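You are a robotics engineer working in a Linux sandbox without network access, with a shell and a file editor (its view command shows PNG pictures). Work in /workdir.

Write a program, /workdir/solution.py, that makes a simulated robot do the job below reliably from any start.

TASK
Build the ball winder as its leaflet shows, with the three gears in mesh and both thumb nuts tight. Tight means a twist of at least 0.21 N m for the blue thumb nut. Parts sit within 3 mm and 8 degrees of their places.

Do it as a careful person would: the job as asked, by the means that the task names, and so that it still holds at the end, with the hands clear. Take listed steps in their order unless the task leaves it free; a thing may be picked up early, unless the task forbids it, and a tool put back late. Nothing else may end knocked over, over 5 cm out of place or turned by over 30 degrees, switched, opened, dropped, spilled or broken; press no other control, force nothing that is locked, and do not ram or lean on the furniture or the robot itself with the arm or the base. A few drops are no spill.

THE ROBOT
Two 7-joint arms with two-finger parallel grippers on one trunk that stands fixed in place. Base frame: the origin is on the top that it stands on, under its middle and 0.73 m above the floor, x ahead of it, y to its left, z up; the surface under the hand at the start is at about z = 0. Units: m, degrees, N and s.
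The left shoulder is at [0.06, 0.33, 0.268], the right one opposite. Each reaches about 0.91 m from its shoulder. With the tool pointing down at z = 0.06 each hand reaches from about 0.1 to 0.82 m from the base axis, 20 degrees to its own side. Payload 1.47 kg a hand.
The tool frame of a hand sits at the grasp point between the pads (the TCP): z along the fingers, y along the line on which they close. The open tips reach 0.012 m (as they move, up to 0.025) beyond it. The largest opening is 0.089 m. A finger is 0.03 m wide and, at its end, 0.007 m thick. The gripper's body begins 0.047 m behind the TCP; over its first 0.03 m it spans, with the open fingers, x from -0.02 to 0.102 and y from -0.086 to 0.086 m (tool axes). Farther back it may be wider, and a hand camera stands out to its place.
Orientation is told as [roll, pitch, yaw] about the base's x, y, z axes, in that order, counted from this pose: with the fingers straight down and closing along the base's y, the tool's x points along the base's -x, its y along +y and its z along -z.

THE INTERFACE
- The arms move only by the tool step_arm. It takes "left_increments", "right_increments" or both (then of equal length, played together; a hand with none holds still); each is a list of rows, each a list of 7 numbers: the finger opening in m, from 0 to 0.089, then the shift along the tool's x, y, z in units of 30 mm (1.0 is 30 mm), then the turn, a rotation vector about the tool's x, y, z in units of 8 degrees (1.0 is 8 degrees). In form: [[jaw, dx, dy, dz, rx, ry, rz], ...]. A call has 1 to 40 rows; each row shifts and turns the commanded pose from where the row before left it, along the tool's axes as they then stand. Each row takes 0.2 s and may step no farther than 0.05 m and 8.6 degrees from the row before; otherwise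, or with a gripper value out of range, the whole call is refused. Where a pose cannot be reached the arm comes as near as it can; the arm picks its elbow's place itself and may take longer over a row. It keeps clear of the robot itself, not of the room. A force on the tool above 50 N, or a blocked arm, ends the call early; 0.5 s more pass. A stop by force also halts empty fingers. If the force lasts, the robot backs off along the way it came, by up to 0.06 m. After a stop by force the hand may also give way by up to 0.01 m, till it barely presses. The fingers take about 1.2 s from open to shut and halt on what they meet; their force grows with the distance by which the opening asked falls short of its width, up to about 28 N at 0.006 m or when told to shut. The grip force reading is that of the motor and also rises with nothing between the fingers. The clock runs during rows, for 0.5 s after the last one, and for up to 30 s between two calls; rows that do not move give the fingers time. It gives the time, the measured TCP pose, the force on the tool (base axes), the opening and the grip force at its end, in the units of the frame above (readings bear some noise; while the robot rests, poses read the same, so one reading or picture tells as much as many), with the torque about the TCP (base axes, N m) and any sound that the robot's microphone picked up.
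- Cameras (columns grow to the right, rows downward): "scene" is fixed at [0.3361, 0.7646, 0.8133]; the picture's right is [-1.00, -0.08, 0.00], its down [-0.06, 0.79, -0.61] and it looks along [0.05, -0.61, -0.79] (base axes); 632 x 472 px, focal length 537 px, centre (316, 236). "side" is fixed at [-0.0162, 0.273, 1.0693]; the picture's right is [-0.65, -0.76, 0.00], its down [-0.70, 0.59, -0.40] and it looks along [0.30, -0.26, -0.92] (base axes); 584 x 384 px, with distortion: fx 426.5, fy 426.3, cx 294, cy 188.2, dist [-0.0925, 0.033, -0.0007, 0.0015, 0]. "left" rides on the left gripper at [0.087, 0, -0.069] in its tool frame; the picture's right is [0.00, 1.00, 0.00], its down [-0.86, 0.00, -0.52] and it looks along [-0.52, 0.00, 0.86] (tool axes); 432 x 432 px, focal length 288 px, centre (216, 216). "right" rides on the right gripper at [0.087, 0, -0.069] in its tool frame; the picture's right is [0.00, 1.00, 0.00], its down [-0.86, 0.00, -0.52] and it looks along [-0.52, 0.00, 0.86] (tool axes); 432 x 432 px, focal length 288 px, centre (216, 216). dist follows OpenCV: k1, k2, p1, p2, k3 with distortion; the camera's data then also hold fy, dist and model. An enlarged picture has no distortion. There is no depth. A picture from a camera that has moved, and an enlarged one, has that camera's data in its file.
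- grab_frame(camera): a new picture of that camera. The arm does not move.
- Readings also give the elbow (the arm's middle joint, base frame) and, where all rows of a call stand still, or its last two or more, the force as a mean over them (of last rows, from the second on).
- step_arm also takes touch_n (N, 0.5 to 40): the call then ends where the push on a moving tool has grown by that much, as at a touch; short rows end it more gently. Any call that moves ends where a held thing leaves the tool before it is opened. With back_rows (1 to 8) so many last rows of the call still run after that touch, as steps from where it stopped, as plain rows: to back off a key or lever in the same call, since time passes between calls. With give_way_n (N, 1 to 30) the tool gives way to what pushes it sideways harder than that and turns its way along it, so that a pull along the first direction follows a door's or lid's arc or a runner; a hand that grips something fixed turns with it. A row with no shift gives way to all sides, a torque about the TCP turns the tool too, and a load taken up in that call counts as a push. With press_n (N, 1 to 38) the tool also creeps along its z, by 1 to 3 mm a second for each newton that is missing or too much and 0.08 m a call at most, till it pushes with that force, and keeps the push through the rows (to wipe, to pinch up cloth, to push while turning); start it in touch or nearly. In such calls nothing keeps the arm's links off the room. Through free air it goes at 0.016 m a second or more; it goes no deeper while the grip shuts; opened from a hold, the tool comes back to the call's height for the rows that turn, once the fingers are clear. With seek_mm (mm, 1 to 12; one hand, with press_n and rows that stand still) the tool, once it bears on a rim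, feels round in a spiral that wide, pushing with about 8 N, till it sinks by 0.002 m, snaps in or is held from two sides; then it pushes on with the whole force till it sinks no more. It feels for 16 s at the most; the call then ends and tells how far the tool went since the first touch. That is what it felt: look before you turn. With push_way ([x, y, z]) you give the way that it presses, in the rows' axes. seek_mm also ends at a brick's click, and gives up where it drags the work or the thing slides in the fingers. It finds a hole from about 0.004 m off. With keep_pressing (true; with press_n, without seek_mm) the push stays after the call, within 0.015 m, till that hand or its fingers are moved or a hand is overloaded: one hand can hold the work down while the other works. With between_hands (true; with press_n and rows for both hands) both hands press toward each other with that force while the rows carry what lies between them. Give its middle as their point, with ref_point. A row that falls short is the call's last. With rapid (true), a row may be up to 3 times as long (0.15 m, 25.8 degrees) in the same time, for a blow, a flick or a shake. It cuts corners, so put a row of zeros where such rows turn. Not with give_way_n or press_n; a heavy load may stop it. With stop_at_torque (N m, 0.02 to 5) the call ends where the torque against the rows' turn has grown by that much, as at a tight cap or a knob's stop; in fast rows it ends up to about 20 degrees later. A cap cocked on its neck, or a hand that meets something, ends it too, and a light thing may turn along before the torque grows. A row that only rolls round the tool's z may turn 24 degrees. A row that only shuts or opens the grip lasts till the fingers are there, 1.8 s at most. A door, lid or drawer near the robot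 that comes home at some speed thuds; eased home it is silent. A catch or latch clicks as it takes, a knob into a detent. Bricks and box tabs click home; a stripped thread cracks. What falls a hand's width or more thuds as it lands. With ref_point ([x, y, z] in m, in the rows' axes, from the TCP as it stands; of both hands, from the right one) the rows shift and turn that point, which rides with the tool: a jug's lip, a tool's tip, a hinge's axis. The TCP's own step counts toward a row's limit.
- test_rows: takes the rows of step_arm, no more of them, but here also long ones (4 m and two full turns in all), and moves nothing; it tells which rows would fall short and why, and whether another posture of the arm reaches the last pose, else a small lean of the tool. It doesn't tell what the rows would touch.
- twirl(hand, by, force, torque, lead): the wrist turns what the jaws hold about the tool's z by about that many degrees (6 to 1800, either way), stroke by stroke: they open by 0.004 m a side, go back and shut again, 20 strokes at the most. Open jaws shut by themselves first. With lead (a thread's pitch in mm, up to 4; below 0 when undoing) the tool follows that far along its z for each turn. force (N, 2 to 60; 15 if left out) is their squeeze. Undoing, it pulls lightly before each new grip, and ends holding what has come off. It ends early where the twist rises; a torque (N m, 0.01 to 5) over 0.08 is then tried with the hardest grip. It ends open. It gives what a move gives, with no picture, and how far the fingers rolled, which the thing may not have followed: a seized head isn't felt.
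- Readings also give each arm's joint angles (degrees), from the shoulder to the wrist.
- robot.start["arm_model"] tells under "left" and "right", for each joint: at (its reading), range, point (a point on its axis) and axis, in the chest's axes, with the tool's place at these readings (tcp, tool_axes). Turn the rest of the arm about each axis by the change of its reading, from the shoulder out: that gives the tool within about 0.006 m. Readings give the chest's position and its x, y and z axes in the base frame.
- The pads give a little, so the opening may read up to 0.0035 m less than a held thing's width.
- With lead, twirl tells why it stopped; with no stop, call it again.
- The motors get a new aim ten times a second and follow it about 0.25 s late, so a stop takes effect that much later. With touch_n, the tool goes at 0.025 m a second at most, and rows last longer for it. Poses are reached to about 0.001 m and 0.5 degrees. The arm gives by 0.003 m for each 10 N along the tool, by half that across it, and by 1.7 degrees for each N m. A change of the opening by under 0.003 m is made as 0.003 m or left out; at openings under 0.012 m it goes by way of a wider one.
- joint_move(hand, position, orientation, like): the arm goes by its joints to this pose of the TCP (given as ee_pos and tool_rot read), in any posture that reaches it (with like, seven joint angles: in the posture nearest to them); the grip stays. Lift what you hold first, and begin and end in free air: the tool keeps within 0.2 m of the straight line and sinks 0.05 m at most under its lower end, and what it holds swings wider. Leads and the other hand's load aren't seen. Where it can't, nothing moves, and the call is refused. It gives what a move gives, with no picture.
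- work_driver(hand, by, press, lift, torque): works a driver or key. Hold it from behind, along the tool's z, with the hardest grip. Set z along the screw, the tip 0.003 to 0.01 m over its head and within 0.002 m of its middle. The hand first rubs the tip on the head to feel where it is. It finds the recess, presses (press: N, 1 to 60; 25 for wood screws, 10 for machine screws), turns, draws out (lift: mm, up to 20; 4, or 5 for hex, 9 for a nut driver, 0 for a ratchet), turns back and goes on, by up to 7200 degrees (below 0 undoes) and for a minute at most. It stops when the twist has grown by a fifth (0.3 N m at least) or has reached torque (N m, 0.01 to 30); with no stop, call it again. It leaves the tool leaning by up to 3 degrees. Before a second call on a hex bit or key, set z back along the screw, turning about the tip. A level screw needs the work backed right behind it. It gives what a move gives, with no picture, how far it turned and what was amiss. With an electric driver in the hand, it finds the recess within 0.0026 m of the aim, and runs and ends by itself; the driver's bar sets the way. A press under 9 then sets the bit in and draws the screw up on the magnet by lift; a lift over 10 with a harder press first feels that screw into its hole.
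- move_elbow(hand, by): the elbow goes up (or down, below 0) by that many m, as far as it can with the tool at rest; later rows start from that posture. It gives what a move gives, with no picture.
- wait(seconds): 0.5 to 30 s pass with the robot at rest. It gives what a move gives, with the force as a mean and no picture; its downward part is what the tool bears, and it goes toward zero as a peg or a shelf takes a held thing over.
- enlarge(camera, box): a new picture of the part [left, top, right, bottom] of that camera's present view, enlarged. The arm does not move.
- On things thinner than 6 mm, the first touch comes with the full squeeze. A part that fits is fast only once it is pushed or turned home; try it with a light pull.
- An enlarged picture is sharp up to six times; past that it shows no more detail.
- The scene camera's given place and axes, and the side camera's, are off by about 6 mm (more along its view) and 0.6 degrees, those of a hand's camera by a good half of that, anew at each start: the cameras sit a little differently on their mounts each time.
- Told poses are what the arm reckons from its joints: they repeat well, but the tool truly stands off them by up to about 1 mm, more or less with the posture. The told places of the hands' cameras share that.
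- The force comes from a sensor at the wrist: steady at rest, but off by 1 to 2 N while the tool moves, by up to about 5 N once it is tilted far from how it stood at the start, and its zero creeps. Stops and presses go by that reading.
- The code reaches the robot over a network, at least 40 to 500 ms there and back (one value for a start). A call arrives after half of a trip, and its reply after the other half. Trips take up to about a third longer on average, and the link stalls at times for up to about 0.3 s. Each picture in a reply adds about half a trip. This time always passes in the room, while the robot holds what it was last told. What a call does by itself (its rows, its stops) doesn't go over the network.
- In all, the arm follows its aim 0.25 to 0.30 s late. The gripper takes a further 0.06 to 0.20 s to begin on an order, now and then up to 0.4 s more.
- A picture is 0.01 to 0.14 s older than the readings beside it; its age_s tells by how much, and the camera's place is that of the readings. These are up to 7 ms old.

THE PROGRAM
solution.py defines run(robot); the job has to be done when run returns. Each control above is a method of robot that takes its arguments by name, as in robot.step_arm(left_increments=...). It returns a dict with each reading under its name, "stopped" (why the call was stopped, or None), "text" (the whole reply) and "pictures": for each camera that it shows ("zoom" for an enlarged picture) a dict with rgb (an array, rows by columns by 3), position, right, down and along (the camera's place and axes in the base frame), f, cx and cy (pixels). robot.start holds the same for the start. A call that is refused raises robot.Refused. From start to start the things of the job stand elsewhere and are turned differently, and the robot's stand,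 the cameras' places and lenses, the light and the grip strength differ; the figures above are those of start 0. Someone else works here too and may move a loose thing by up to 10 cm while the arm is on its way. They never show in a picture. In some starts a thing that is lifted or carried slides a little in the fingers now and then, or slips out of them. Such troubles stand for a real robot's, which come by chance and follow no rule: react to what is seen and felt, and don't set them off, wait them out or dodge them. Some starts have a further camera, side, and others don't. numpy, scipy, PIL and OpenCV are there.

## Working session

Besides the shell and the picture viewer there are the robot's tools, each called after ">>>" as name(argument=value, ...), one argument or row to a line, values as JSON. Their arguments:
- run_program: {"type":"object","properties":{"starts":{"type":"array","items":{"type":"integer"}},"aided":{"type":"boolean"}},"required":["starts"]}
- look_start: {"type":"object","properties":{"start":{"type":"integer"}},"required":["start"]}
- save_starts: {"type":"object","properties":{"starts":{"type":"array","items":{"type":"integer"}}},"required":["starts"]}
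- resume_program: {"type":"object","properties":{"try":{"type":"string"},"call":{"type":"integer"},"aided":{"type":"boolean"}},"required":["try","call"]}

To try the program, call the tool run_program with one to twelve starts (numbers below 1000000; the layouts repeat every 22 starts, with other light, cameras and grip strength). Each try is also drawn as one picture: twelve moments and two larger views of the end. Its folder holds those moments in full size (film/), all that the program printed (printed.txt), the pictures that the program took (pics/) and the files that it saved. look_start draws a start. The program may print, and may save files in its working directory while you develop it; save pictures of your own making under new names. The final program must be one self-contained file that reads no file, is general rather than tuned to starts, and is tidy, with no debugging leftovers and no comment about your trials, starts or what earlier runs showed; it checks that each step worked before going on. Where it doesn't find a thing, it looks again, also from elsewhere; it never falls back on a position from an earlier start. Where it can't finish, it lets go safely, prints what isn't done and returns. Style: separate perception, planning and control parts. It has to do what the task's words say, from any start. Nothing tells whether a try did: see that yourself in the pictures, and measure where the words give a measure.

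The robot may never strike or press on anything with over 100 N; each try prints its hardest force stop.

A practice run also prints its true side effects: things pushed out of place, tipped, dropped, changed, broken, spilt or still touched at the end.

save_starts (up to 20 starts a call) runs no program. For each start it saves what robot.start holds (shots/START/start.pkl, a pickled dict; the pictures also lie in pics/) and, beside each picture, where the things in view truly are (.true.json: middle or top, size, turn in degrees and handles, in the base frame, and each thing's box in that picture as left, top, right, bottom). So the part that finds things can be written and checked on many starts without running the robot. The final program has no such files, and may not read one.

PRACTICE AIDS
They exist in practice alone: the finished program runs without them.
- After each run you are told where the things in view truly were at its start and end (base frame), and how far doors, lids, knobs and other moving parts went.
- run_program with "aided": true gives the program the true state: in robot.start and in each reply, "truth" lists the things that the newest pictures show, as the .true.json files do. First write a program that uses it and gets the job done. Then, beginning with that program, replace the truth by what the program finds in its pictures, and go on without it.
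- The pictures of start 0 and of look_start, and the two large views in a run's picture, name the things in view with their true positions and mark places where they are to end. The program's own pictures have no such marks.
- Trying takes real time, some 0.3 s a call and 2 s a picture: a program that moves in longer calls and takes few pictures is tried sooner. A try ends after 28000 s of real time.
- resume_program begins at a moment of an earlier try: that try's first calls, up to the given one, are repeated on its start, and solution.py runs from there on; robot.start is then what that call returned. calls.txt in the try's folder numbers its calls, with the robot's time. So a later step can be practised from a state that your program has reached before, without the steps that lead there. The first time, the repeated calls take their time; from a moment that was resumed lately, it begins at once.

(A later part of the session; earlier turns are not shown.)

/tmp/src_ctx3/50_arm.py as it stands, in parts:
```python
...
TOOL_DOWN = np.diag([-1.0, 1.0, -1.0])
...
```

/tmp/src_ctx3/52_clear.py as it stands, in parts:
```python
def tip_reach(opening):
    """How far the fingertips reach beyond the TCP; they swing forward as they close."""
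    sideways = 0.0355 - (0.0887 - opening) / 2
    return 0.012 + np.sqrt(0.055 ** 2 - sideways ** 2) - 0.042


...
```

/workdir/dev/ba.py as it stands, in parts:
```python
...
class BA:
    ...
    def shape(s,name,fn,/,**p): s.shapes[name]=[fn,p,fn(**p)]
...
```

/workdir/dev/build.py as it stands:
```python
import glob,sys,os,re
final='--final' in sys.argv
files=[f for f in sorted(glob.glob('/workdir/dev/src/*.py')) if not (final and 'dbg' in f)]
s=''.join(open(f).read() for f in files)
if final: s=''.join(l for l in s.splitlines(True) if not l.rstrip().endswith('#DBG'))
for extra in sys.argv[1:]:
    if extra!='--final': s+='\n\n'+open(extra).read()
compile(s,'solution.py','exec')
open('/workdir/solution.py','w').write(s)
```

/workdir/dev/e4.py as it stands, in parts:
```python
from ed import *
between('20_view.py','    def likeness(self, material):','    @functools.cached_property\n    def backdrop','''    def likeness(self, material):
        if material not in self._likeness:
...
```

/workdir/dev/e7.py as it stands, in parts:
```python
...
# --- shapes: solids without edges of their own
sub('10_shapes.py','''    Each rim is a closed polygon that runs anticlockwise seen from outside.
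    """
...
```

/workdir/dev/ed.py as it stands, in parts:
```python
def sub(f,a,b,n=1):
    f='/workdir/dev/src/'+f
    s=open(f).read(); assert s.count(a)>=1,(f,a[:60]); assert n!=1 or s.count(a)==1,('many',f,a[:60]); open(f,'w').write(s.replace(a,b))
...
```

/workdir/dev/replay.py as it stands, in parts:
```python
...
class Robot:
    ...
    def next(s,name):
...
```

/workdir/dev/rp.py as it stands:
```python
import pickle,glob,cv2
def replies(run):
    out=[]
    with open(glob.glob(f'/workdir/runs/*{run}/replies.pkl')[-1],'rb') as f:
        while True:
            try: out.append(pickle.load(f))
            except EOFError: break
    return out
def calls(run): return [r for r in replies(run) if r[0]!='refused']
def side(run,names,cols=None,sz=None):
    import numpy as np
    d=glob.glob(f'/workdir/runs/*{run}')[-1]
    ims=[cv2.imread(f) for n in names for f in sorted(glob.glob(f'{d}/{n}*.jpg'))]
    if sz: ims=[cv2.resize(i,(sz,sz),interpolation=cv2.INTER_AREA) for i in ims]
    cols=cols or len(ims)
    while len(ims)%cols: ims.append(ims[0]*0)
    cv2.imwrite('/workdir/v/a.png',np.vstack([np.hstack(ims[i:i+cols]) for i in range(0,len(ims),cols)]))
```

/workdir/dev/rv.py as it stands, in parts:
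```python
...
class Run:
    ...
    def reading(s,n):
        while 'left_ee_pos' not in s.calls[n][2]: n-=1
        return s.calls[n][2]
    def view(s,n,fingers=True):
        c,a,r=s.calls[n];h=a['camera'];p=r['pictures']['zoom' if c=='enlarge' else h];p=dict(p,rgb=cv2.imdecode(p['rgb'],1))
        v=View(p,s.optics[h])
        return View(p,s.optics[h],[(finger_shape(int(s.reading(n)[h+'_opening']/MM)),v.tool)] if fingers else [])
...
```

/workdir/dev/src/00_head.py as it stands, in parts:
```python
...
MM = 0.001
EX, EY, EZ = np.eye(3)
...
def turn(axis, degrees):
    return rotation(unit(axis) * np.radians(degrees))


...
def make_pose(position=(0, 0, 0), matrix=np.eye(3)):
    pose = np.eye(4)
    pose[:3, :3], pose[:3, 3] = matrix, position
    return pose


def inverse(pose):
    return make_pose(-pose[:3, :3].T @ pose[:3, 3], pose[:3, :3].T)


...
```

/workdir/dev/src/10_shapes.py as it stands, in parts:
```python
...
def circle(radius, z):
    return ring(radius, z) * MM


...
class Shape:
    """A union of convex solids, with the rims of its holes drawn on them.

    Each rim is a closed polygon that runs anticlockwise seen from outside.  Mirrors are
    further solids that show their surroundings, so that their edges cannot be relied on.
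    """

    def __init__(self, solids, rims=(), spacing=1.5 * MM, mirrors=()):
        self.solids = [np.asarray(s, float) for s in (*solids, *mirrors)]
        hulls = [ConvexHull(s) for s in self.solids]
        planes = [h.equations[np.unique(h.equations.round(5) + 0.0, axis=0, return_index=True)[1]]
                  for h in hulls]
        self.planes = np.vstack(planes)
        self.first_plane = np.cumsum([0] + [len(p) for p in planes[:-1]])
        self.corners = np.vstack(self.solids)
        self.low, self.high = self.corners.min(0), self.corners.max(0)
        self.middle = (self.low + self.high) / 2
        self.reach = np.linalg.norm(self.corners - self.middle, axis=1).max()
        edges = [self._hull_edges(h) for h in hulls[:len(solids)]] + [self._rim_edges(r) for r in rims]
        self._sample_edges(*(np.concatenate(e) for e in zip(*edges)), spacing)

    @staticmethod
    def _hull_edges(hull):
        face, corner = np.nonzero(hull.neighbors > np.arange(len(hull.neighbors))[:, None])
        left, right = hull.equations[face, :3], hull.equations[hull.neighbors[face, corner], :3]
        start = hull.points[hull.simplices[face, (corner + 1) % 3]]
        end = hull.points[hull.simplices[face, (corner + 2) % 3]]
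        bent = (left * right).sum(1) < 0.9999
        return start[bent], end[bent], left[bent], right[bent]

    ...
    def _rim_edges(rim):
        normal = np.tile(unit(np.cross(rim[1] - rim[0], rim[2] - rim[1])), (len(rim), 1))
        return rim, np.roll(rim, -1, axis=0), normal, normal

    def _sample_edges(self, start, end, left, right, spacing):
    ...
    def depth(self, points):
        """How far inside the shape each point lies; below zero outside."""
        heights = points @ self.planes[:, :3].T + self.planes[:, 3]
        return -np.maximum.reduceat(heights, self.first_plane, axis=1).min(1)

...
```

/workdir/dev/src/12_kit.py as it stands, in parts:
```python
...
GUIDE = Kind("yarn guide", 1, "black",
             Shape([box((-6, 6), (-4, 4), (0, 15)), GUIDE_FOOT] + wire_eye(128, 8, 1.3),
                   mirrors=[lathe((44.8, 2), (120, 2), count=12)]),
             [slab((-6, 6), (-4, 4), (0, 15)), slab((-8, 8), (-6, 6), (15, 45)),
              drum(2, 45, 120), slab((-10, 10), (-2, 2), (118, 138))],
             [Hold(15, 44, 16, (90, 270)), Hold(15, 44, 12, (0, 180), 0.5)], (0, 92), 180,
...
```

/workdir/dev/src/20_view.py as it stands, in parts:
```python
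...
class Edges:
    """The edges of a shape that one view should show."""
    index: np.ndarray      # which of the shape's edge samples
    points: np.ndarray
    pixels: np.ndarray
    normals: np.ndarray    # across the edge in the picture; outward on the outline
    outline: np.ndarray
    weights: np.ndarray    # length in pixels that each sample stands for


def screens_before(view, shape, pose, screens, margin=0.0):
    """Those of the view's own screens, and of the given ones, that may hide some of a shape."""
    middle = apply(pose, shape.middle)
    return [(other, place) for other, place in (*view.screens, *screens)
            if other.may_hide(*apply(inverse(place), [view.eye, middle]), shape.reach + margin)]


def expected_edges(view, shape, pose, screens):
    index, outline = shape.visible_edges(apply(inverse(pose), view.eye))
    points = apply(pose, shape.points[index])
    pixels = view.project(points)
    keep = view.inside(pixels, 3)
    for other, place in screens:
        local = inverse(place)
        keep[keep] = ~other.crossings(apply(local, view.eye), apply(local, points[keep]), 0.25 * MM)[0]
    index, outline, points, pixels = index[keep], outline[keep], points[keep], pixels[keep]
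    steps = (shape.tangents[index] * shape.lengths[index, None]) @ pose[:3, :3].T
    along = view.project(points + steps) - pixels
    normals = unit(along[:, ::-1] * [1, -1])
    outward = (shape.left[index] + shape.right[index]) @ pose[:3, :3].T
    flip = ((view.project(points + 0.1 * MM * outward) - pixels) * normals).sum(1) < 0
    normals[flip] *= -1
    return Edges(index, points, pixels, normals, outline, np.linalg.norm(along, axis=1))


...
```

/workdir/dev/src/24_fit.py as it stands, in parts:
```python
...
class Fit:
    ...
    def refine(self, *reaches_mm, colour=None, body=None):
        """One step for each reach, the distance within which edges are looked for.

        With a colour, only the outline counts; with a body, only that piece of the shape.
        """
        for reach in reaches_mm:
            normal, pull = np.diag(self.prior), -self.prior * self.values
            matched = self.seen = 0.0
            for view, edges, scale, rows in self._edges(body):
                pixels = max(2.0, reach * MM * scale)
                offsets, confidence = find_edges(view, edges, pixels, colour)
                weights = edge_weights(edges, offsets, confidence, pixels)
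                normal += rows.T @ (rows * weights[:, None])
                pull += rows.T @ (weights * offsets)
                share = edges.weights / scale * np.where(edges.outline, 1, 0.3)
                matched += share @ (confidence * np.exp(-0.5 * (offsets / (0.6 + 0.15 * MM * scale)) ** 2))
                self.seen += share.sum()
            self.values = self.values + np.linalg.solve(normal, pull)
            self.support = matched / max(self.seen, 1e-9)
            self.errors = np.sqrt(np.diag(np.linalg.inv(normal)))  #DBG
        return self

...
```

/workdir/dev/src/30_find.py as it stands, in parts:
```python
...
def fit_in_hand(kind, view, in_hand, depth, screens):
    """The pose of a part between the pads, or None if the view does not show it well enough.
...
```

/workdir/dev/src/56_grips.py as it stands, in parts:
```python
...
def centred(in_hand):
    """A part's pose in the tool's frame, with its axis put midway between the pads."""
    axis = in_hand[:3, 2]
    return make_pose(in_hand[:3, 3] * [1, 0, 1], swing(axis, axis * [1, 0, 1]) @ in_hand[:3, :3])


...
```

```bash
cd /workdir/dev; cat src/74_handle.py src/80_job.py
```

```text
THREAD_PITCH = 1.25     # mm
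TIGHT = 0.3             # N m; well over the 0.21 that is asked for
STUCK = 7.0             # N; far more than any one part weighs


def paces(*stretches):
    """Row lengths for stretches of (length, longest row), at most 40 in all."""
    steps = []
    for length, pace in stretches:
        if length > 0.05 * MM:
            count = int(np.ceil(length / pace))
            steps += [length / count] * count
    return steps[:40]


def close_on(hand, transfer):
    """From the high pose of a transfer: close in on its part, measure it once more and grip it."""
    part, visit = transfer.part, transfer.pick
    kind, views = part.kind, part.views
    part.views, part.doubtful = [], True
    hand.glide(visit.near)
    if not remeasure(hand, part, views + [hand.close_up(part.outline)]):
        raise Trouble(f"the {kind.name} does not lie as it did")
    contact = part.pose @ transfer.in_part
    near = contact @ inverse(visit.contact) @ visit.near
    hand.glide(near)
    way = (contact - hand.aim)[:3, 3]
    hand.feel(way, paces((np.linalg.norm(way), 4 * MM)), 6)
    arrived = hand.miss(contact) < 2.5 * MM
    if arrived:
        hand.set_jaw(SHUT)
    note('gripped', kind.name, arrived, 'opening %.1f of %.1f' % (hand.opening / MM, transfer.width / MM), fmt(inverse(hand.tool) @ part.pose), 'F', hand.force)  #DBG
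    if not (arrived and -4.5 * MM < hand.opening - transfer.width < 2 * MM):
        hand.set_jaw(transfer.width + JAW_PLAY)
        hand.glide(near)
        raise Trouble(f"the fingers did not close on the {kind.name}")


def take(hand, transfer):
    """From the high pose of a transfer: grip its part and lift it to travelling height."""
    part, kind = transfer.part, transfer.part.kind
    with hand.venture(transfer.pick.contact):
        close_on(hand, transfer)
    if part.outline[:, 2].min() > hand.bench.ground(part.middle) + 5 * MM and kind is WASHER:
        hand.bench.perches.append(slab((-9, 9), (-9, 9), (-8, 0)).at(part.pose))
    part.state = "held"
    hand.load = Load(part, centred(inverse(hand.tool) @ part.pose), transfer.width)
    if kind is NUT and hand.bench.over_axle(part.middle):
        unscrew(hand)
    lift(hand, transfer.pick.lift, np.linalg.norm(transfer.pick.lift))
    measure_load(hand)
    hand.rise()


def lift(hand, direction, height):
    """Draw the load away from where it stands, or let go of it if it holds fast there."""
    if height > MM and hand.feel(direction, paces((height, 5 * MM)), STUCK):
        part = hand.load.part
        note('LIFT stopped', hand.force, hand.rig.readings['stopped'])  #DBG
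        let_go(hand, hand.held, "loose")
        raise Trouble(f"the {part.kind.name} holds fast")


def carry_to(hand, seat):
    """Bring the load to a little way above a seat.  Returns the pose that it is to have there."""
    visit = hand.visit(seat)
    if visit is None:
        raise Trouble(f"there is no way to set the {hand.load.part.kind.name} down as it is held")
    with hand.venture(visit.contact):
        hand.travel(visit.posture)
        hand.glide(visit.near)
    return visit.part_pose


def aim_at(hand, step, pose):
    """Where the load has to go, as the hand's camera sees it from here, given about where that is."""
    bench, kind = hand.bench, step.kind
    motion = sight_base(hand, pose[:3, 3])
    mate, near = step.mate(bench), hand.aim
    if mate:
        aside = near @ make_pose([-kind.shape.high[0] * bool(step.host), 0, 0])
        if hand.space().obstacles.clearance(hand.cloud, between([near, aside])) > 3 * MM:
            hand.glide(aside)
        seen = sight_mate(hand, mate, motion)
        motion = seen if step.host else motion
        pose = nearest(step.seat(bench).poses, pose)
        hand.glide(near)
    if not measure_load(hand):
        hand.rise()
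        if not measure_load(hand):
            raise Trouble(f"the camera does not show how the {kind.name} is held")
        hand.glide(near)
    goal = motion @ pose
    if not kind.period:
        goal = make_pose(goal[:3, 3], swing(hand.held[:3, 2], goal[:3, 2]) @ hand.held[:3, :3])
    return goal


def height_over(hand, goal):
    return float((hand.held - goal)[:3, 3] @ goal[:3, 2])


def slide_on(hand, goal, entry, home, seek):
    """Set the load on its pin or into its hole and slide it down.  Returns whether it got to a height."""
    axis, part = goal[:3, 2], hand.load.part
    hand.glide(shifted(goal, (entry + 3 * MM) * axis) @ inverse(hand.load.in_hand), 0.04)
    note('lined up', fmt(inverse(goal) @ hand.held), 'F', hand.force)  #DBG
    rest = hand.force  #DBG
    beyond_seat = 0 if part.kind is WASHER else 2 * MM
    hand.feel(-axis, paces((6 * MM, MM), (entry - 7 * MM, 3 * MM), (4 * MM + beyond_seat, MM)), 6)
    note('slid', fmt(inverse(goal) @ hand.held), 'dF', hand.force - rest, (hand.rig.readings['stopped'] or '')[:18])  #DBG
    if height_over(hand, goal) > home:
        hand.press(-axis, 8, seek_mm=seek)
        note('sought', fmt(inverse(goal) @ hand.held), 'dF', hand.force - rest, (hand.rig.readings['stopped'] or '')[:18])  #DBG
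    if home < height_over(hand, goal) < entry - 4.5 * MM:
        hand.press(-axis, 20)
        note('pushed', fmt(inverse(goal) @ hand.held), 'dF', hand.force - rest, (hand.rig.readings['stopped'] or '')[:18])  #DBG
    measure_load(hand)
    note('   left', fmt(inverse(goal) @ hand.held))  #DBG
    return height_over(hand, goal) < home + 0.7 * MM


def turn_load(hand, axle, degrees):
    """Swing the load round the z axis of a pose."""
    if abs(degrees) > 0.7:
        note('turning %.1f' % degrees)  #DBG
        hand.step(hand.line_to(turned(hand.aim, turn(axle[:3, 2], degrees), axle[:3, 3]), 0.01, 10), touch_n=15)


def let_go(hand, pose, state):
    """Open the fingers, with the part at this pose, and draw them back and up."""
    load, tool = hand.load, hand.aim
    hand.set_jaw(load.width + JAW_PLAY)
    hand.load, load.part.pose, load.part.state = None, pose, state
    hand.glide(withdrawal(load.part.kind, pose, tool, load.width), 0.06, 4 * MM)
    hand.rise()


def screw_down(hand, goal):
    """Turn a nut that stands on its thread till it is tight.  Returns whether it got so."""
    load, axis = hand.load, goal[:3, 2]
    for _ in range(7):
        hand.jaw = load.width + JAW_PLAY
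        stopped = hand.move("twirl", None, hand=hand.name, by=900, lead=THREAD_PITCH, torque=TIGHT)
        height = height_over(hand, goal)
        note('twirl', fmt(inverse(goal) @ hand.held), stopped)  #DBG
        if stopped and "torque asked" in stopped:
            return True
        if stopped and "nothing" in stopped or height < -3 * MM:
            break
        upright = make_pose(goal[:3, 3] + max(height, 0) * axis, swing(hand.held[:3, 2], axis) @ hand.held[:3, :3])
        hand.glide(upright @ inverse(load.in_hand), 0.02)
    return False


def unscrew(hand):
    """Undo the nut between the fingers till it has come off its thread."""
    load = hand.load
    for _ in range(5):
        hand.jaw = load.width + JAW_PLAY
        stopped = hand.move("twirl", None, hand=hand.name, by=-900, lead=-THREAD_PITCH, torque=3 * TIGHT)
        note('untwirl', fmt(hand.held), stopped)  #DBG
        if stopped and "come off" in stopped:
            hand.jaw = SHUT
            return
    let_go(hand, hand.held, "loose")
    raise Trouble("the thumb nut does not come off")


def set_in(hand, step):
    """Carry the load to its seat, fit it there and let go."""
    part, kind = hand.load.part, step.kind
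    for seek in (2, 3, 4):
        seat = step.seat(hand.bench)
        pose = carry_to(hand, seat)
        goal = aim_at(hand, step, pose)
        if slide_on(hand, goal, seat.entry, step.home * MM, seek):
            if kind is CRANK_GEAR:
                turn_load(hand, goal, heading((inverse(hand.held) @ goal)[:3, 0]))
            done = kind is not NUT or screw_down(hand, goal)
            pose = nearest(step.seat(hand.bench).poses, goal)
            let_go(hand, shifted(pose, -step.fall * MM * seat.axis), "fitted")
            if done and check_seated(hand, part, step):
                return
            hand.bench.lose(part, part.middle)
            raise Dropped(f"the {kind.name} does not sit right")
        lift(hand, seat.axis, seat.entry + 12 * MM - height_over(hand, goal))
        hand.rise()
    raise Trouble(f"the {kind.name} does not go on")


def set_down(hand, seat):
    """Lay the load down on the ground at a seat."""
    part, pose = hand.load.part, carry_to(hand, seat)
    measure_load(hand)
    hand.glide(shifted(pose, 8 * MM * EZ) @ inverse(hand.load.in_hand), 0.05)
    hand.feel(-EZ, paces((12 * MM, MM)), 3)
    note('set down', part.kind.name, fmt(pose), fmt(hand.held), hand.rig.readings['stopped'])  #DBG
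    let_go(hand, make_pose([*hand.held[:2, 3], pose[2, 3]], pose[:3, :3]), "loose")


# =============================================================================
# JOB
# =============================================================================

class Job:
    """Works through the leaflet."""
    PATIENCE = 12       # attempts at one step

    def __init__(self, robot):
        self.rig = Rig(robot)
        self.bench, self.hands = self.rig.bench, self.rig.hands

    def free_hand(self, name):
        """The hand of this name, with the other one out of its way."""
        self.hands[name].other.park()
        return self.hands[name]

    def hand_near(self, place):
        return self.free_hand("left" if place[1] > 0 else "right")

    def get_ready(self):
        for hand in self.hands.values():
            hand.park()
        views = []
        for name in HANDS:
            hand = self.free_hand(name)
            views += find_bearings(hand) + survey(hand)
        self.bench.base = hand.optics.base
        self.bench.take_stock(views)
        for kind, s, al in LOG: note('stock', kind.name, '%.2f' % s.score, fmt(s.pose), al)  #DBG
        for kind in self.bench.missing():
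            self.search(kind, views)

    # ---- parts that are not where they were

    def outlooks(self, kind):
        """More and more pictures: first round where a part of this kind was last, then all over the bench."""
        place = self.bench.traces.get(kind)
        if place is not None:
            place = np.append(place[:2], MAT_LEVEL)
            hand = self.hand_near(place)
            yield look_around(hand, place, 0.03, 3, close=False)
            for angle in range(0, 360, 120):
                aside = place + turn(EZ, angle) @ EX * 0.11
                yield look_around(hand, aside, 0.03, 2, close=False)
        for shift in ((0, 0), (-0.06, -0.09), (0.05, 0.09)):
            for name in HANDS:
                yield survey(self.free_hand(name), shift)

    def search(self, kind, views=()):
        """Look for a missing part till it is found.  Returns whether it was."""
        note('search', kind.name)  #DBG
        views, mirages = list(views), []
        for more in itertools.chain([[]], self.outlooks(kind)):
            views += more
            for sighting in self.bench.candidates(kind, views)[:2] if len(views) > 1 else ():
                part = Part(kind, sighting.pose)
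                note('   candidate %.2f' % sighting.score, fmt(part.pose))  #DBG
                if sighting.score > 0.15 and all(distance(part.middle, place) > 0.02 for place in mirages):
                    if study(self.hand_near(part.middle), part):
                        self.bench.add(part)
                        return True
                    mirages.append(part.middle)
        return False

    def still_there(self, hand, part):
        """From above a part, check on it and on its neighbours.  Returns whether the plan for it holds."""
        bench, wide = self.bench, hand.picture()
        gone = [other for other in bench.in_state("loose")
                if distance(other.middle, part.middle) < 0.18 and bench.gone_from(wide, other)]
        if not gone:
            views = [hand.close_up(part.outline)] if wide.inside(wide.project(part.outline)).all() else []
            doubtful = part.doubtful or part.tilt > 2 and not part.views
            before, part.doubtful = part.pose, False
            if not doubtful and not views:
                return True
            if not doubtful and remeasure(hand, part, part.views + views):
                part.views = part.views[-3:] + views
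                return distance(before[:3, 3], part.pose[:3, 3]) < 5 * MM
            if study(hand, part, views):
                return False
        for other in gone or [part]:
            note('gone', other.kind.name, fmt(other.pose)); show(wide, [other.piece], 'gone')  #DBG
            bench.lose(other, other.middle)
        for other in gone:
            self.search(other.kind)
        return False

    # ---- one step

    def plan(self, step):
        """The best transfer of a part to the step's seat or, failing that, toward it."""
        bench, seat = self.bench, step.seat(self.bench)
        steepest = 0 if step.kind is NUT else 180
        errands = [Errand({name: hand.space(part) for name, hand in self.hands.items()}, part)
                   for part in bench.of_kind(step.kind, "loose")]
        for limit in (EASY, NEVER):
            for errand in errands:
                errand.limit = limit
            transfers = [transfer for errand in errands if (transfer := errand.to(seat, steepest))]
            if transfers:
                return min(transfers, key=lambda transfer: transfer.cost), True
            for errand in errands:
                if transfer := errand.by_way_of(free_spots(bench, errand.part), seat, steepest):
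                    return transfer, False
        for part in (errand.part for errand in errands):
            if not study(self.hand_near(part.middle), part):
                bench.lose(part, part.middle)
        for hand in self.hands.values():
            hand.barred.clear()
        raise Trouble(f"there is no way to take the {step.kind.name}")

    def attempt(self, step):
        """Get on with a step.  Returns whether it is done."""
        if self.bench.in_state("held"):
            raise Trouble("a hand is not free")
        if not self.bench.of_kind(step.kind, "loose") and not self.search(step.kind):
            raise Impasse(f"the {step.kind.name} is nowhere to be seen")
        transfer, direct = self.plan(step)
        hand = self.free_hand(transfer.hand)
        note('plan', step.title, hand.name, 'direct' if direct else 'STAGED', 'cost %.1f' % transfer.cost, fmt(transfer.in_part))  #DBG
        with hand.venture(transfer.pick.contact):
            hand.travel(transfer.pick.posture)
        hand.set_jaw(transfer.width + JAW_PLAY)
        if not self.still_there(hand, transfer.part):
            return False
        take(hand, transfer)
        if direct:
            set_in(hand, step)
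        else:
            set_down(hand, transfer.seat)
        return direct

    def lay_aside(self, hand):
        """Put down what a hand holds, in a free spot."""
        load = hand.load
        kind, spots = load.part.kind, free_spots(self.bench, load.part, 6)
        tilts = [0] * kind.stands + kind.lies
        seats = ([seat for tilt in tilts for seat in resting_seats(kind, spots[:3], tilt)]
                 + [seat_as_held(kind, spot, load.in_hand, load.width) for spot in spots])
        seat = next(filter(hand.visit, seats), None)
        if seat is None:
            raise Trouble(f"there is no room to put the {kind.name} down")
        set_down(hand, seat)

    def recover(self):
        """Leave both hands empty and up in the air."""
        for hand in self.hands.values():
            for _ in range(3):
                try:
                    hand.rise()
                    if hand.load:
                        self.lay_aside(hand)
                    break
                except Trouble as trouble:
                    note('RECOVER', trouble)  #DBG
                    continue

    def fell_into_place(self, step):
        """After a part was lost over its seat, look whether it is on it.  Returns whether it sits right."""
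        bench, kind = self.bench, step.kind
        seat, place = step.seat(bench), bench.traces[kind]
        if distance(place[:2], seat.poses[0][:2, 3]) > 0.06:
            return False
        hand = self.hand_near(place)
        home = shifted(seat.poses[0], -step.fall * MM * seat.axis)
        part = find_on_seat(hand, kind, Seat([home], step.entry * MM, seat.axis))
        if part is None:
            return False
        bench.add(part)
        pose = step.seated(home, part.pose)
        if pose is not None and kind is not NUT:
            part.pose, part.state = pose, "fitted"
        return part.state == "fitted"

    def carry_out(self, step):
        note('=====', step.title)  #DBG
        last = "it was not got into place"
        for _ in range(self.PATIENCE):
            try:
                if self.attempt(step):
                    return
            except Trouble as trouble:
                note('TROUBLE', trouble)  #DBG
                last = str(trouble)
                self.recover()
                if isinstance(trouble, Dropped) and self.fell_into_place(step):
                    return
        raise Impasse(last)

    def stand_back(self):
        self.recover()
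        for hand in self.hands.values():
            try:
                hand.park()
            except Trouble as trouble:
                print(f"The {hand.name} arm is not parked: {trouble}")


def run(robot):
    job, done = Job(robot), 0
    try:
        job.get_ready()
        for step in STEPS:
            job.carry_out(step)
            done += 1
        print("The ball winder is built.")
    except (Trouble, Impasse) as reason:
        print(f"Stopped: {reason}.  Not done: {', '.join(step.title for step in STEPS[done:])}.")
    job.stand_back()
```

```bash
cd /workdir/dev; cat t42.py; cat rv.py; cat sim.py; cat t35.py; cat t31.py; nproc
```

```text
from rv import *
import sim
# guide in hand against the pose at gripping, and marker cases
for run in ('027_start6','027_start14','027_start19','027_start2','027_start20','026_start1','026_start13'):
    R=Run(run);N=R.notes;i=max(k for k,l in enumerate(N) if '===== yarn' in l)
    g=next(l for l in N[i:] if 'gripped' in l);n=int(g.split()[0][1:]);h=next(l for l in N[i:] if ' plan ' in l).split()[4]
    r=R.reading(n);tool=make_pose(r[h+'_ee_pos'],Rotation.from_euler('xyz',r[h+'_tool_rot'],degrees=True).as_matrix()@TOOL_DOWN)
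    base=R.optics[h].base;by=min((-.06,-.01,.04,.09),key=lambda y:abs(y-base[1,3]))
    true=make_pose([0.335 if base[0,3]>.32 else .285,by-.38,0.0113],turn(EZ,90));ih=centred(inverse(tool)@true);w=12*MM if abs(ih[1,1])>.7 else 16*MM
    print(run,h)
    for l in [l for l in N[i:] if 'in hand' in l][:2]:
        m=int(l.split()[0][1:]);v=R.view(m)
        p=fit_in_hand(GUIDE,v,ih,tip_reach(w)-8*MM,[])
        print('    ',m,'%.2f'%edge_support(GUIDE.shape,p,[v],[]),fmt(inverse(ih)@inverse(v.tool)@p));ih=inverse(v.tool)@p
# rebuild the Views of a run from replies.pkl
from load import *; load(globals()); exec(open('/workdir/dev/dbg.py').read())
import rp,re
np.set_printoptions(precision=2,suppress=True,linewidth=170)
def parse(s):
    m=re.search(r'\(([-\d.]+) ([-\d.]+) ([-\d.]+)\) tilt ([-\d.]+)@([-\d.]+) yaw ([-\d.]+)',s);x,y,z,t,h,yaw=map(float,m.groups())
    R=swing(EZ,turn(EZ,h)@turn(EY,t)@EZ) if t>1e-6 else np.eye(3)
    best=min(np.arange(-180,180,0.05),key=lambda a:abs(wrap(heading(R@[np.cos(np.radians(a)),np.sin(np.radians(a)),0])-yaw)))
    return make_pose(np.array([x,y,z])*MM,R@turn(EZ,best))
class Run:
    def __init__(s,run):
        s.dir=glob.glob(f'/workdir/runs/*{run}')[-1]; s.calls=rp.calls(run); s.notes=open(s.dir+'/notes.txt').read().splitlines()
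        s.optics={}
        if os.path.exists(s.dir+'/optics.pkl'):
            for h,(m,g,b) in pickle.load(open(s.dir+'/optics.pkl','rb')).items(): s.optics[h]=Optics(m,g,b)
        else:
          for l in s.notes:
            if ' calibrated ' in l:
                h=l.split()[2];a,b=re.findall(r'\([^)]*\) tilt \S+ yaw \S+',l);s.optics[h]=Optics(parse(b),np.ones(3),parse(a))
    def reading(s,n):
        while 'left_ee_pos' not in s.calls[n][2]: n-=1
        return s.calls[n][2]
    def view(s,n,fingers=True):
        c,a,r=s.calls[n];h=a['camera'];p=r['pictures']['zoom' if c=='enlarge' else h];p=dict(p,rgb=cv2.imdecode(p['rgb'],1))
        v=View(p,s.optics[h])
        return View(p,s.optics[h],[(finger_shape(int(s.reading(n)[h+'_opening']/MM)),v.tool)] if fingers else [])
    def pics(s,a,b): return [n for n in range(a,b+1) if s.calls[n][0] in('enlarge','grab_frame')]
# a Job with the state of a recorded run at some step, for offline planning
from load import *; load(globals()); exec(open('/workdir/dev/dbg.py').read())
import rp,re,rv
np.set_printoptions(precision=2,suppress=True,linewidth=170)
KN={k.name:k for k in KINDS}
def trace(*a): pass
def note(*a): print('   ',*a)
def job_at(run,title=None,call=None):
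    R=rv.Run(run)
    class Rob: start=R.calls[0][2]
    job=Job(Rob());b=job.bench;b.base=R.optics['right'].base
    for h in HANDS: job.hands[h].optics=R.optics[h]
    steps={s.title:s for s in STEPS};cur=None;last=None
    for l in R.notes:
        n=int(l.split()[0][1:])
        if call and n>call: break
        m=re.match(r'#\d+ stock (.*?) ([\d.]+) (\(.*)',l)
        if m and float(m[2])>0.3: b.parts.append(Part(KN[m[1]],rv.parse(m[3])))
        m=re.match(r'#\d+ (?:remeasure|study) ([a-z ]*?) \d .*-> (\(.*)',l)
        if m and 'UNSURE' not in l:
            p=rv.parse(m[2]);c=b.of_kind(KN[m[1]],'loose')
            if c: last=min(c,key=lambda q:distance(q.pose[:3,3],p[:3,3]));last.pose=p
        m=re.match(r'#\d+ ===== (.*)',l)
        if m:
            if cur: last.pose=cur.seat(b).poses[0];last.state='fitted'
            cur=steps[m[1]]
            if m[1]==title: break
    job.rig.readings=R.reading(n)
    for h in job.hands.values(): h.aim=h.tool
    return job,cur
from t31 import *
def solve(n,kind,xy,flip=False):
    b=bench(n);part=min(b.of_kind(kind),key=lambda p:distance(p.pose[:2,3]*1000,xy))
    steps=[st for st in STEPS if st.kind is kind]
    for st in STEPS:
        if st is steps[-1]: break
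        p=[q for q in b.of_kind(st.kind,'loose') if q is not part][0];p.pose=st.seat(b).poses[0];p.state='fitted'
    st=steps[-1];steep=0 if kind is NUT else 180
    print('==',n,kind.name,fmt(part.pose))
    for i in range(4):
        t=time.time();e=Errand(spaces_for(b,part),part)
        for e.limit in (EASY,NEVER):
            tr=e.to(st.seat(b),steep)
            if tr: print('   direct',desc(tr),e.limit,'%.0fs'%(time.time()-t));return
            tr=e.by_way_of(free_spots(b,part),st.seat(b),steep)
            if tr: print('   ',e.limit,fmt(tr.pick.contact),np.round(tr.pick.posture));break
        print('   staged',desc(tr),fmt(tr.seat.poses[0]) if tr else '','%.0fs'%(time.time()-t),flush=True)
        if not tr: return
        part.pose=tr.seat.poses[0]
CASES=[(120,BUSH,(428,385)),(129,BUSH,(466,489)),(109,BUSH,(167,0)),(121,BUSH,(165,271)),(112,POST,(176,-68)),(109,NUT,(152,-357)),(131,NUT,(175,-357)),(113,NUT,(132,26)),(119,SPOOL,(139,-186)),(123,SPOOL,(152,68)),(130,SPOOL,(413,-363))]
if __name__=='__main__':
    for i in map(int,sys.argv[1:]): solve(*CASES[i])
from t21 import *
from collections import Counter
def why(space,kind,pose,in_part,width):
    tool=pose@in_part;lean=angle_between(tool[:3,2],-EZ)
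    if lean>=MOST_LEAN: return None
    ob=space.obstacles
    for op in (width-MM,width+JAW_PLAY):
        d=ob.distances(apply(tool,jaw_cloud(op).fine));
        if d.min()<0.9*MM: return 'hit%d'%d.min(0).argmin()
    if not len(space.postures(tool,step=5)[0]): return 'posture'
    s=Site(space,kind,[pose],30*MM*EZ,True)
    contact=tool;empty,loaded=jaw_cloud(width+JAW_PLAY),loaded_cloud(kind,inverse(in_part),width)
    withdrawn,lifted=withdrawal(kind,pose,contact,width),shifted(contact,s.lift)
    ew=[contact,withdrawn,aloft(space,withdrawn,empty)];lw=[contact,lifted,aloft(space,lifted,loaded)]
    own=Obstacles([b.at(pose) for b in kind.blocks])
    for i,(th,cl,way) in enumerate(((ob,empty,ew),(own,empty,ew),(ob,jaw_cloud(width),lw[:2]),(ob,loaded,lw[1:]))):
        if th.clearance(cl,between(way),2*MM)<0.8*MM: return 'way%d'%i
    return 'OK' if s._visit(pose,in_part,width) else 'follow'
def case(n,kind,xy):
    b=bench(n);part=min(b.of_kind(kind),key=lambda p:distance(p.pose[:2,3]*1000,xy))
    for st in STEPS:
        if st.kind is kind: break
        p=[q for q in b.of_kind(st.kind,'loose')][0];p.pose=st.seat(b).poses[0];p.state='fitted'
    sp=spaces_for(b,part);print('==',n,kind.name,fmt(part.pose))
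    for pitch in range(-165,181,15):
        if abs(abs(pitch)-part.tilt)<66:
            print(pitch,len(grips_for(kind,pitch,part.tilt>60)),{h:dict(Counter(w for g in grips_for(kind,pitch,part.tilt>60) for a in g.azimuths for w in [why(sp[h],kind,part.pose,g.at(a),g.width)] if w)) for h in HANDS})
    return b,part,sp
if __name__=='__main__':
  for c in ((120,BUSH,(428,385)),(109,BUSH,(167,0)),(109,NUT,(152,-357)),(113,NUT,(132,26))): case(*c)
2
```

```bash
cd /workdir/dev; cat ed.py; cat load.py; python3 t42.py; cp -r src /tmp/src_e7
cat > e8.py <<'EOF'
from ed import *
sub('10_shapes.py','''Mirrors are
    further solids that show their surroundings, so that their edges cannot be relied on.''','''Mirrors are
    further solids that show their surroundings, so that their edges may well not be seen.''')
sub('10_shapes.py','''        edges = [self._hull_edges(h) for h in hulls[:len(solids)]] + [self._rim_edges(r) for r in rims]
        self._sample_edges(*(np.concatenate(e) for e in zip(*edges)), spacing)
''','''        edges = [self._hull_edges(h) for h in hulls] + [self._rim_edges(r) for r in rims]
        self._sample_edges(*(np.concatenate(e) for e in zip(*edges)), spacing)
        self.plain = Shape(solids, spacing=1).depth(self.points) > -0.1 * MM if mirrors else np.ones(len(self.points), bool)
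''')
sub('20_view.py','''    weights: np.ndarray    # length in pixels that each sample stands for
''','''    weights: np.ndarray    # length in pixels that each sample stands for
    plain: np.ndarray      # false on mirrors
''')
sub('20_view.py','np.linalg.norm(along, axis=1))','np.linalg.norm(along, axis=1), shape.plain[index])')
sub('24_fit.py','share = edges.weights / scale * np.where(edges.outline, 1, 0.3)','share = edges.weights / scale * np.where(edges.outline, 1, 0.3) * edges.plain')
EOF
python3 e8.py; python3 build.py; python3 t42.py
```

```text
def sub(f,a,b,n=1):
    f='/workdir/dev/src/'+f
    s=open(f).read(); assert s.count(a)>=1,(f,a[:60]); assert n!=1 or s.count(a)==1,('many',f,a[:60]); open(f,'w').write(s.replace(a,b))
def between(f,a,b,new):
    f='/workdir/dev/src/'+f
    s=open(f).read(); i=s.index(a); j=s.index(b,i) if b else len(s); open(f,'w').write(s[:i]+new+s[j:])
import glob,pickle,sys,os,json,time
def load(g,upto=None):
    for f in sorted(glob.glob('/workdir/dev/src/*.py')):
        if upto and os.path.basename(f)[:2]>upto: break
        exec(compile(open(f).read(),f,'exec'),g)
027_start6 right
     866 0.65 (1.64 -0.10 -0.04) tilt 1.23@179 yaw 0.03
     876 0.73 (1.12 0.14 -2.99) tilt 0.60@-5 yaw -0.05
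027_start14 right
     862 0.71 (1.50 0.23 -0.72) tilt 0.76@109 yaw 0.46
     874 0.74 (0.74 -0.07 -0.32) tilt 0.26@18 yaw 0.03
027_start19 right
     898 0.60 (1.02 -0.31 -0.03) tilt 0.27@178 yaw 0.09
     910 0.78 (0.74 0.07 -0.25) tilt 0.76@-75 yaw -0.52
027_start2 right
     988 0.61 (0.27 0.39 -1.03) tilt 1.68@179 yaw 0.03
     999 0.58 (-0.08 -0.07 -0.22) tilt 0.18@36 yaw -0.09
027_start20 left
     836 0.63 (-2.57 -0.00 -1.10) tilt 2.80@-1 yaw 0.01
     845 0.62 (2.06 0.73 -0.75) tilt 3.87@179 yaw 0.01
026_start1 right
     827 0.72 (-0.11 1.84 -0.04) tilt 1.02@-91 yaw 0.04
     840 0.73 (-0.03 0.09 -0.15) tilt 0.96@88 yaw 0.00
026_start13 right
     810 0.63 (-3.50 -0.51 0.12) tilt 3.48@6 yaw -0.64
     820 0.61 (2.31 1.09 0.52) tilt 3.35@180 yaw 0.03
027_start6 right
     866 0.68 (1.92 -0.05 -0.38) tilt 0.30@-167 yaw 0.12
     876 0.78 (1.42 0.14 -3.13) tilt 1.06@-10 yaw 0.05
027_start14 right
     862 0.68 (1.77 0.15 -1.05) tilt 0.83@9 yaw -0.72
     874 0.75 (0.96 -0.08 -0.31) tilt 0.12@29 yaw -0.96
027_start19 right
     898 0.68 (1.15 -0.35 -0.11) tilt 0.16@76 yaw 0.09
     910 0.70 (0.85 0.13 -0.34) tilt 0.51@-32 yaw 0.53
027_start2 right
     988 0.59 (0.69 -0.26 -1.97) tilt 1.78@178 yaw -1.91
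     999 0.62 (-2.88 0.19 -0.51) tilt 3.85@-5 yaw 0.86
027_start20 left
     836 0.66 (-2.49 0.06 -1.02) tilt 2.63@2 yaw -0.48
     845 0.51 (-2.11 -0.18 -1.34) tilt 1.92@0 yaw -0.28
026_start1 right
     827 0.80 (-0.10 2.64 -0.71) tilt 0.09@38 yaw -0.07
     840 0.83 (-0.04 0.21 -0.28) tilt 1.59@86 yaw -0.09
026_start13 right
     810 0.60 (0.55 0.14 -0.70) tilt 1.33@180 yaw -0.38
     820 0.57 (0.03 -0.12 -0.91) tilt 0.23@36 yaw -0.41
```

```bash
cd /workdir/dev; cat > t43.py <<'EOF'
from rv import *
import sim
ims=[]
for run in ('027_start2','027_start20','026_start13'):
    R=Run(run);N=R.notes;i=max(k for k,l in enumerate(N) if '===== yarn' in l)
    print('\n'.join(N[i:]))
    g=next(l for l in N[i:] if 'gripped' in l);n=int(g.split()[0][1:]);h=next(l for l in N[i:] if ' plan ' in l).split()[4]
    r=R.reading(n);tool=make_pose(r[h+'_ee_pos'],Rotation.from_euler('xyz',r[h+'_tool_rot'],degrees=True).as_matrix()@TOOL_DOWN)
    base=R.optics[h].base;by=min((-.06,-.01,.04,.09),key=lambda y:abs(y-base[1,3]))
    true=make_pose([0.335 if base[0,3]>.32 else .285,by-.38,0.0113],turn(EZ,90));ih=centred(inverse(tool)@true);w=12*MM if abs(ih[1,1])>.7 else 16*MM
    row=[]
    for l in [l for l in N[i:] if 'in hand' in l][:2]:
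        m=int(l.split()[0][1:]);v=R.view(m)
        p=fit_in_hand(GUIDE,v,ih,tip_reach(w)-8*MM,[]);ih=inverse(v.tool)@p
        im=cv2.resize(v.rgb[...,::-1],(600,600),interpolation=cv2.INTER_CUBIC).copy();k=600/v.size[0]
        e=expected_edges(v,GUIDE.shape,p,screens_before(v,GUIDE.shape,p,[]))
        for q in e.pixels: cv2.circle(im,tuple(((q+.5)*k).astype(int).tolist()),1,(255,0,255),-1)
        row.append(im)
    ims.append(np.vstack(row))
cv2.imwrite('/workdir/v/a.png',np.hstack(ims))
EOF
python3 t43.py
```

```text
#971 ===== yarn guide
#971 plan yarn guide right direct cost 5.9 (1.12 0.00 46.00) tilt 150.00@180 yaw 180.0
#979 remeasure yarn guide 1 score 0.65 0.65 support 0.72 0.72 (335.12 -340.79 11.27) tilt 0.12@-80 yaw 88.7 -> (334.95 -340.82 11.31) tilt 0.01@-10 yaw 89.0 OK
#982 remeasure yarn guide 2 score 0.61 0.56 support 0.74 0.77 (334.95 -340.82 11.31) tilt 0.01@-10 yaw 89.0 -> (335.01 -340.63 11.55) tilt 0.01@-12 yaw 89.9 OK
#985 gripped yarn guide True opening 12.1 of 12.0 (-21.82 0.08 40.46) tilt 150.00@-0 yaw 179.8 F [-0.9 -0.1 -0.6]
#988 in hand yarn guide support 0.75 (0.91 -0.48 -1.09) tilt 1.78@173 yaw -0.2
#998 sight support 0.49 [0.06 -1.32 0.45] sd [0.10 0.09 0.19]
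#999 in hand yarn guide support 0.75 (-0.11 0.16 -0.39) tilt 0.25@-28 yaw 0.1
#1000 lined up (-0.01 0.06 18.08) tilt 0.32@-3 yaw 0.1 F [-0.4  0.3 -0.7]
#1001 slid (-1.00 -0.03 -1.82) tilt 0.32@-3 yaw 0.2 dF [-0.1  0.3 -0.4] 
#1003 in hand yarn guide support 0.66 (-0.89 0.64 -0.31) tilt 1.38@-24 yaw 0.4
#1003    left (-1.89 0.61 -2.02) tilt 1.68@-20 yaw 0.6
#1008 seated yarn guide 1 score 0.62 support 0.78 (0.67 0.04 0.07) tilt 0.11@25 yaw -0.8
#813 ===== yarn guide
#819 plan yarn guide left direct cost 2.2 (8.41 0.00 46.00) tilt 150.00@180 yaw 180.0
#827 remeasure yarn guide 1 score 0.62 0.62 support 0.75 0.75 (335.83 -289.69 11.28) tilt 0.18@-159 yaw 89.1 -> (336.12 -289.09 10.90) tilt 0.00@-23 yaw 89.8 OK
#830 remeasure yarn guide 2 score 0.60 0.57 support 0.77 0.78 (336.12 -289.09 10.90) tilt 0.00@-23 yaw 89.8 -> (336.02 -289.09 10.82) tilt 0.00@-76 yaw 89.6 OK
#833 gripped yarn guide True opening 11.9 of 12.0 (-15.54 -0.09 43.65) tilt 150.10@-0 yaw 179.9 F [ 0.9 -0.5 -0.6]
#836 in hand yarn guide support 0.76 (-1.84 -0.05 -1.79) tilt 1.23@7 yaw -0.2
#844 sight support 0.60 [1.54 1.38 0.09] sd [0.11 0.11 0.22]
#845 in hand yarn guide support 0.76 (-0.41 0.28 -1.16) tilt 0.63@-157 yaw 0.1
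#846 lined up (-0.66 -0.23 18.17) tilt 0.18@-99 yaw -0.0 F [ 0.9 -0.3 -1.1]
#847 slid (-0.56 0.19 -0.32) tilt 0.19@-67 yaw -0.0 dF [-0.9  1.8  4.7] 
#849 in hand yarn guide support 0.81 (0.30 -0.02 -0.13) tilt 0.25@177 yaw -0.0
#849    left (-0.25 0.17 -0.43) tilt 0.18@-116 yaw -0.0
#854 seated yarn guide 1 score 0.57 support 0.78 (-1.35 1.23 -0.15) tilt 0.23@-22 yaw -0.5
#788 ===== yarn guide
#793 plan yarn guide right direct cost 6.1 (1.12 0.00 46.00) tilt 150.00@180 yaw 180.0
#801 remeasure yarn guide 1 score 0.63 0.63 support 0.74 0.74 (335.08 -340.17 11.29) tilt 0.10@151 yaw 84.9 -> (334.79 -340.13 9.47) tilt 0.00@13 yaw 89.5 OK
#804 remeasure yarn guide 2 score 0.61 0.59 support 0.76 0.76 (334.79 -340.13 9.47) tilt 0.00@13 yaw 89.5 -> (334.80 -339.83 9.57) tilt 0.00@123 yaw 89.8 OK
#807 gripped yarn guide True opening 11.9 of 12.0 (-22.38 0.17 40.46) tilt 149.90@-0 yaw -179.9 F [ 1.3 -0.4  0.1]
#810 in hand yarn guide support 0.86 (0.74 0.28 -0.06) tilt 1.30@-176 yaw 0.1
#819 sight support 0.60 [1.33 -0.49 -0.67] sd [0.11 0.09 0.18]
#820 in hand yarn guide support 0.75 (0.04 0.44 -0.69) tilt 0.23@-59 yaw 0.1
#821 lined up (-0.58 -0.25 18.16) tilt 0.04@30 yaw -0.0 F [ 0.5 -0.3  0.2]
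#822 slid (-0.72 -0.04 -2.34) tilt 0.04@30 yaw -0.0 dF [ 0.5  0.1 -0.1] 
#824 in hand yarn guide support 0.80 (0.27 -0.47 0.19) tilt 0.57@156 yaw -0.2
#824    left (-0.45 -0.50 -2.05) tilt 0.55@153 yaw -0.3
#829 seated yarn guide 1 score 0.62 support 0.78 (0.15 0.86 -0.21) tilt 0.08@44 yaw -1.0
```

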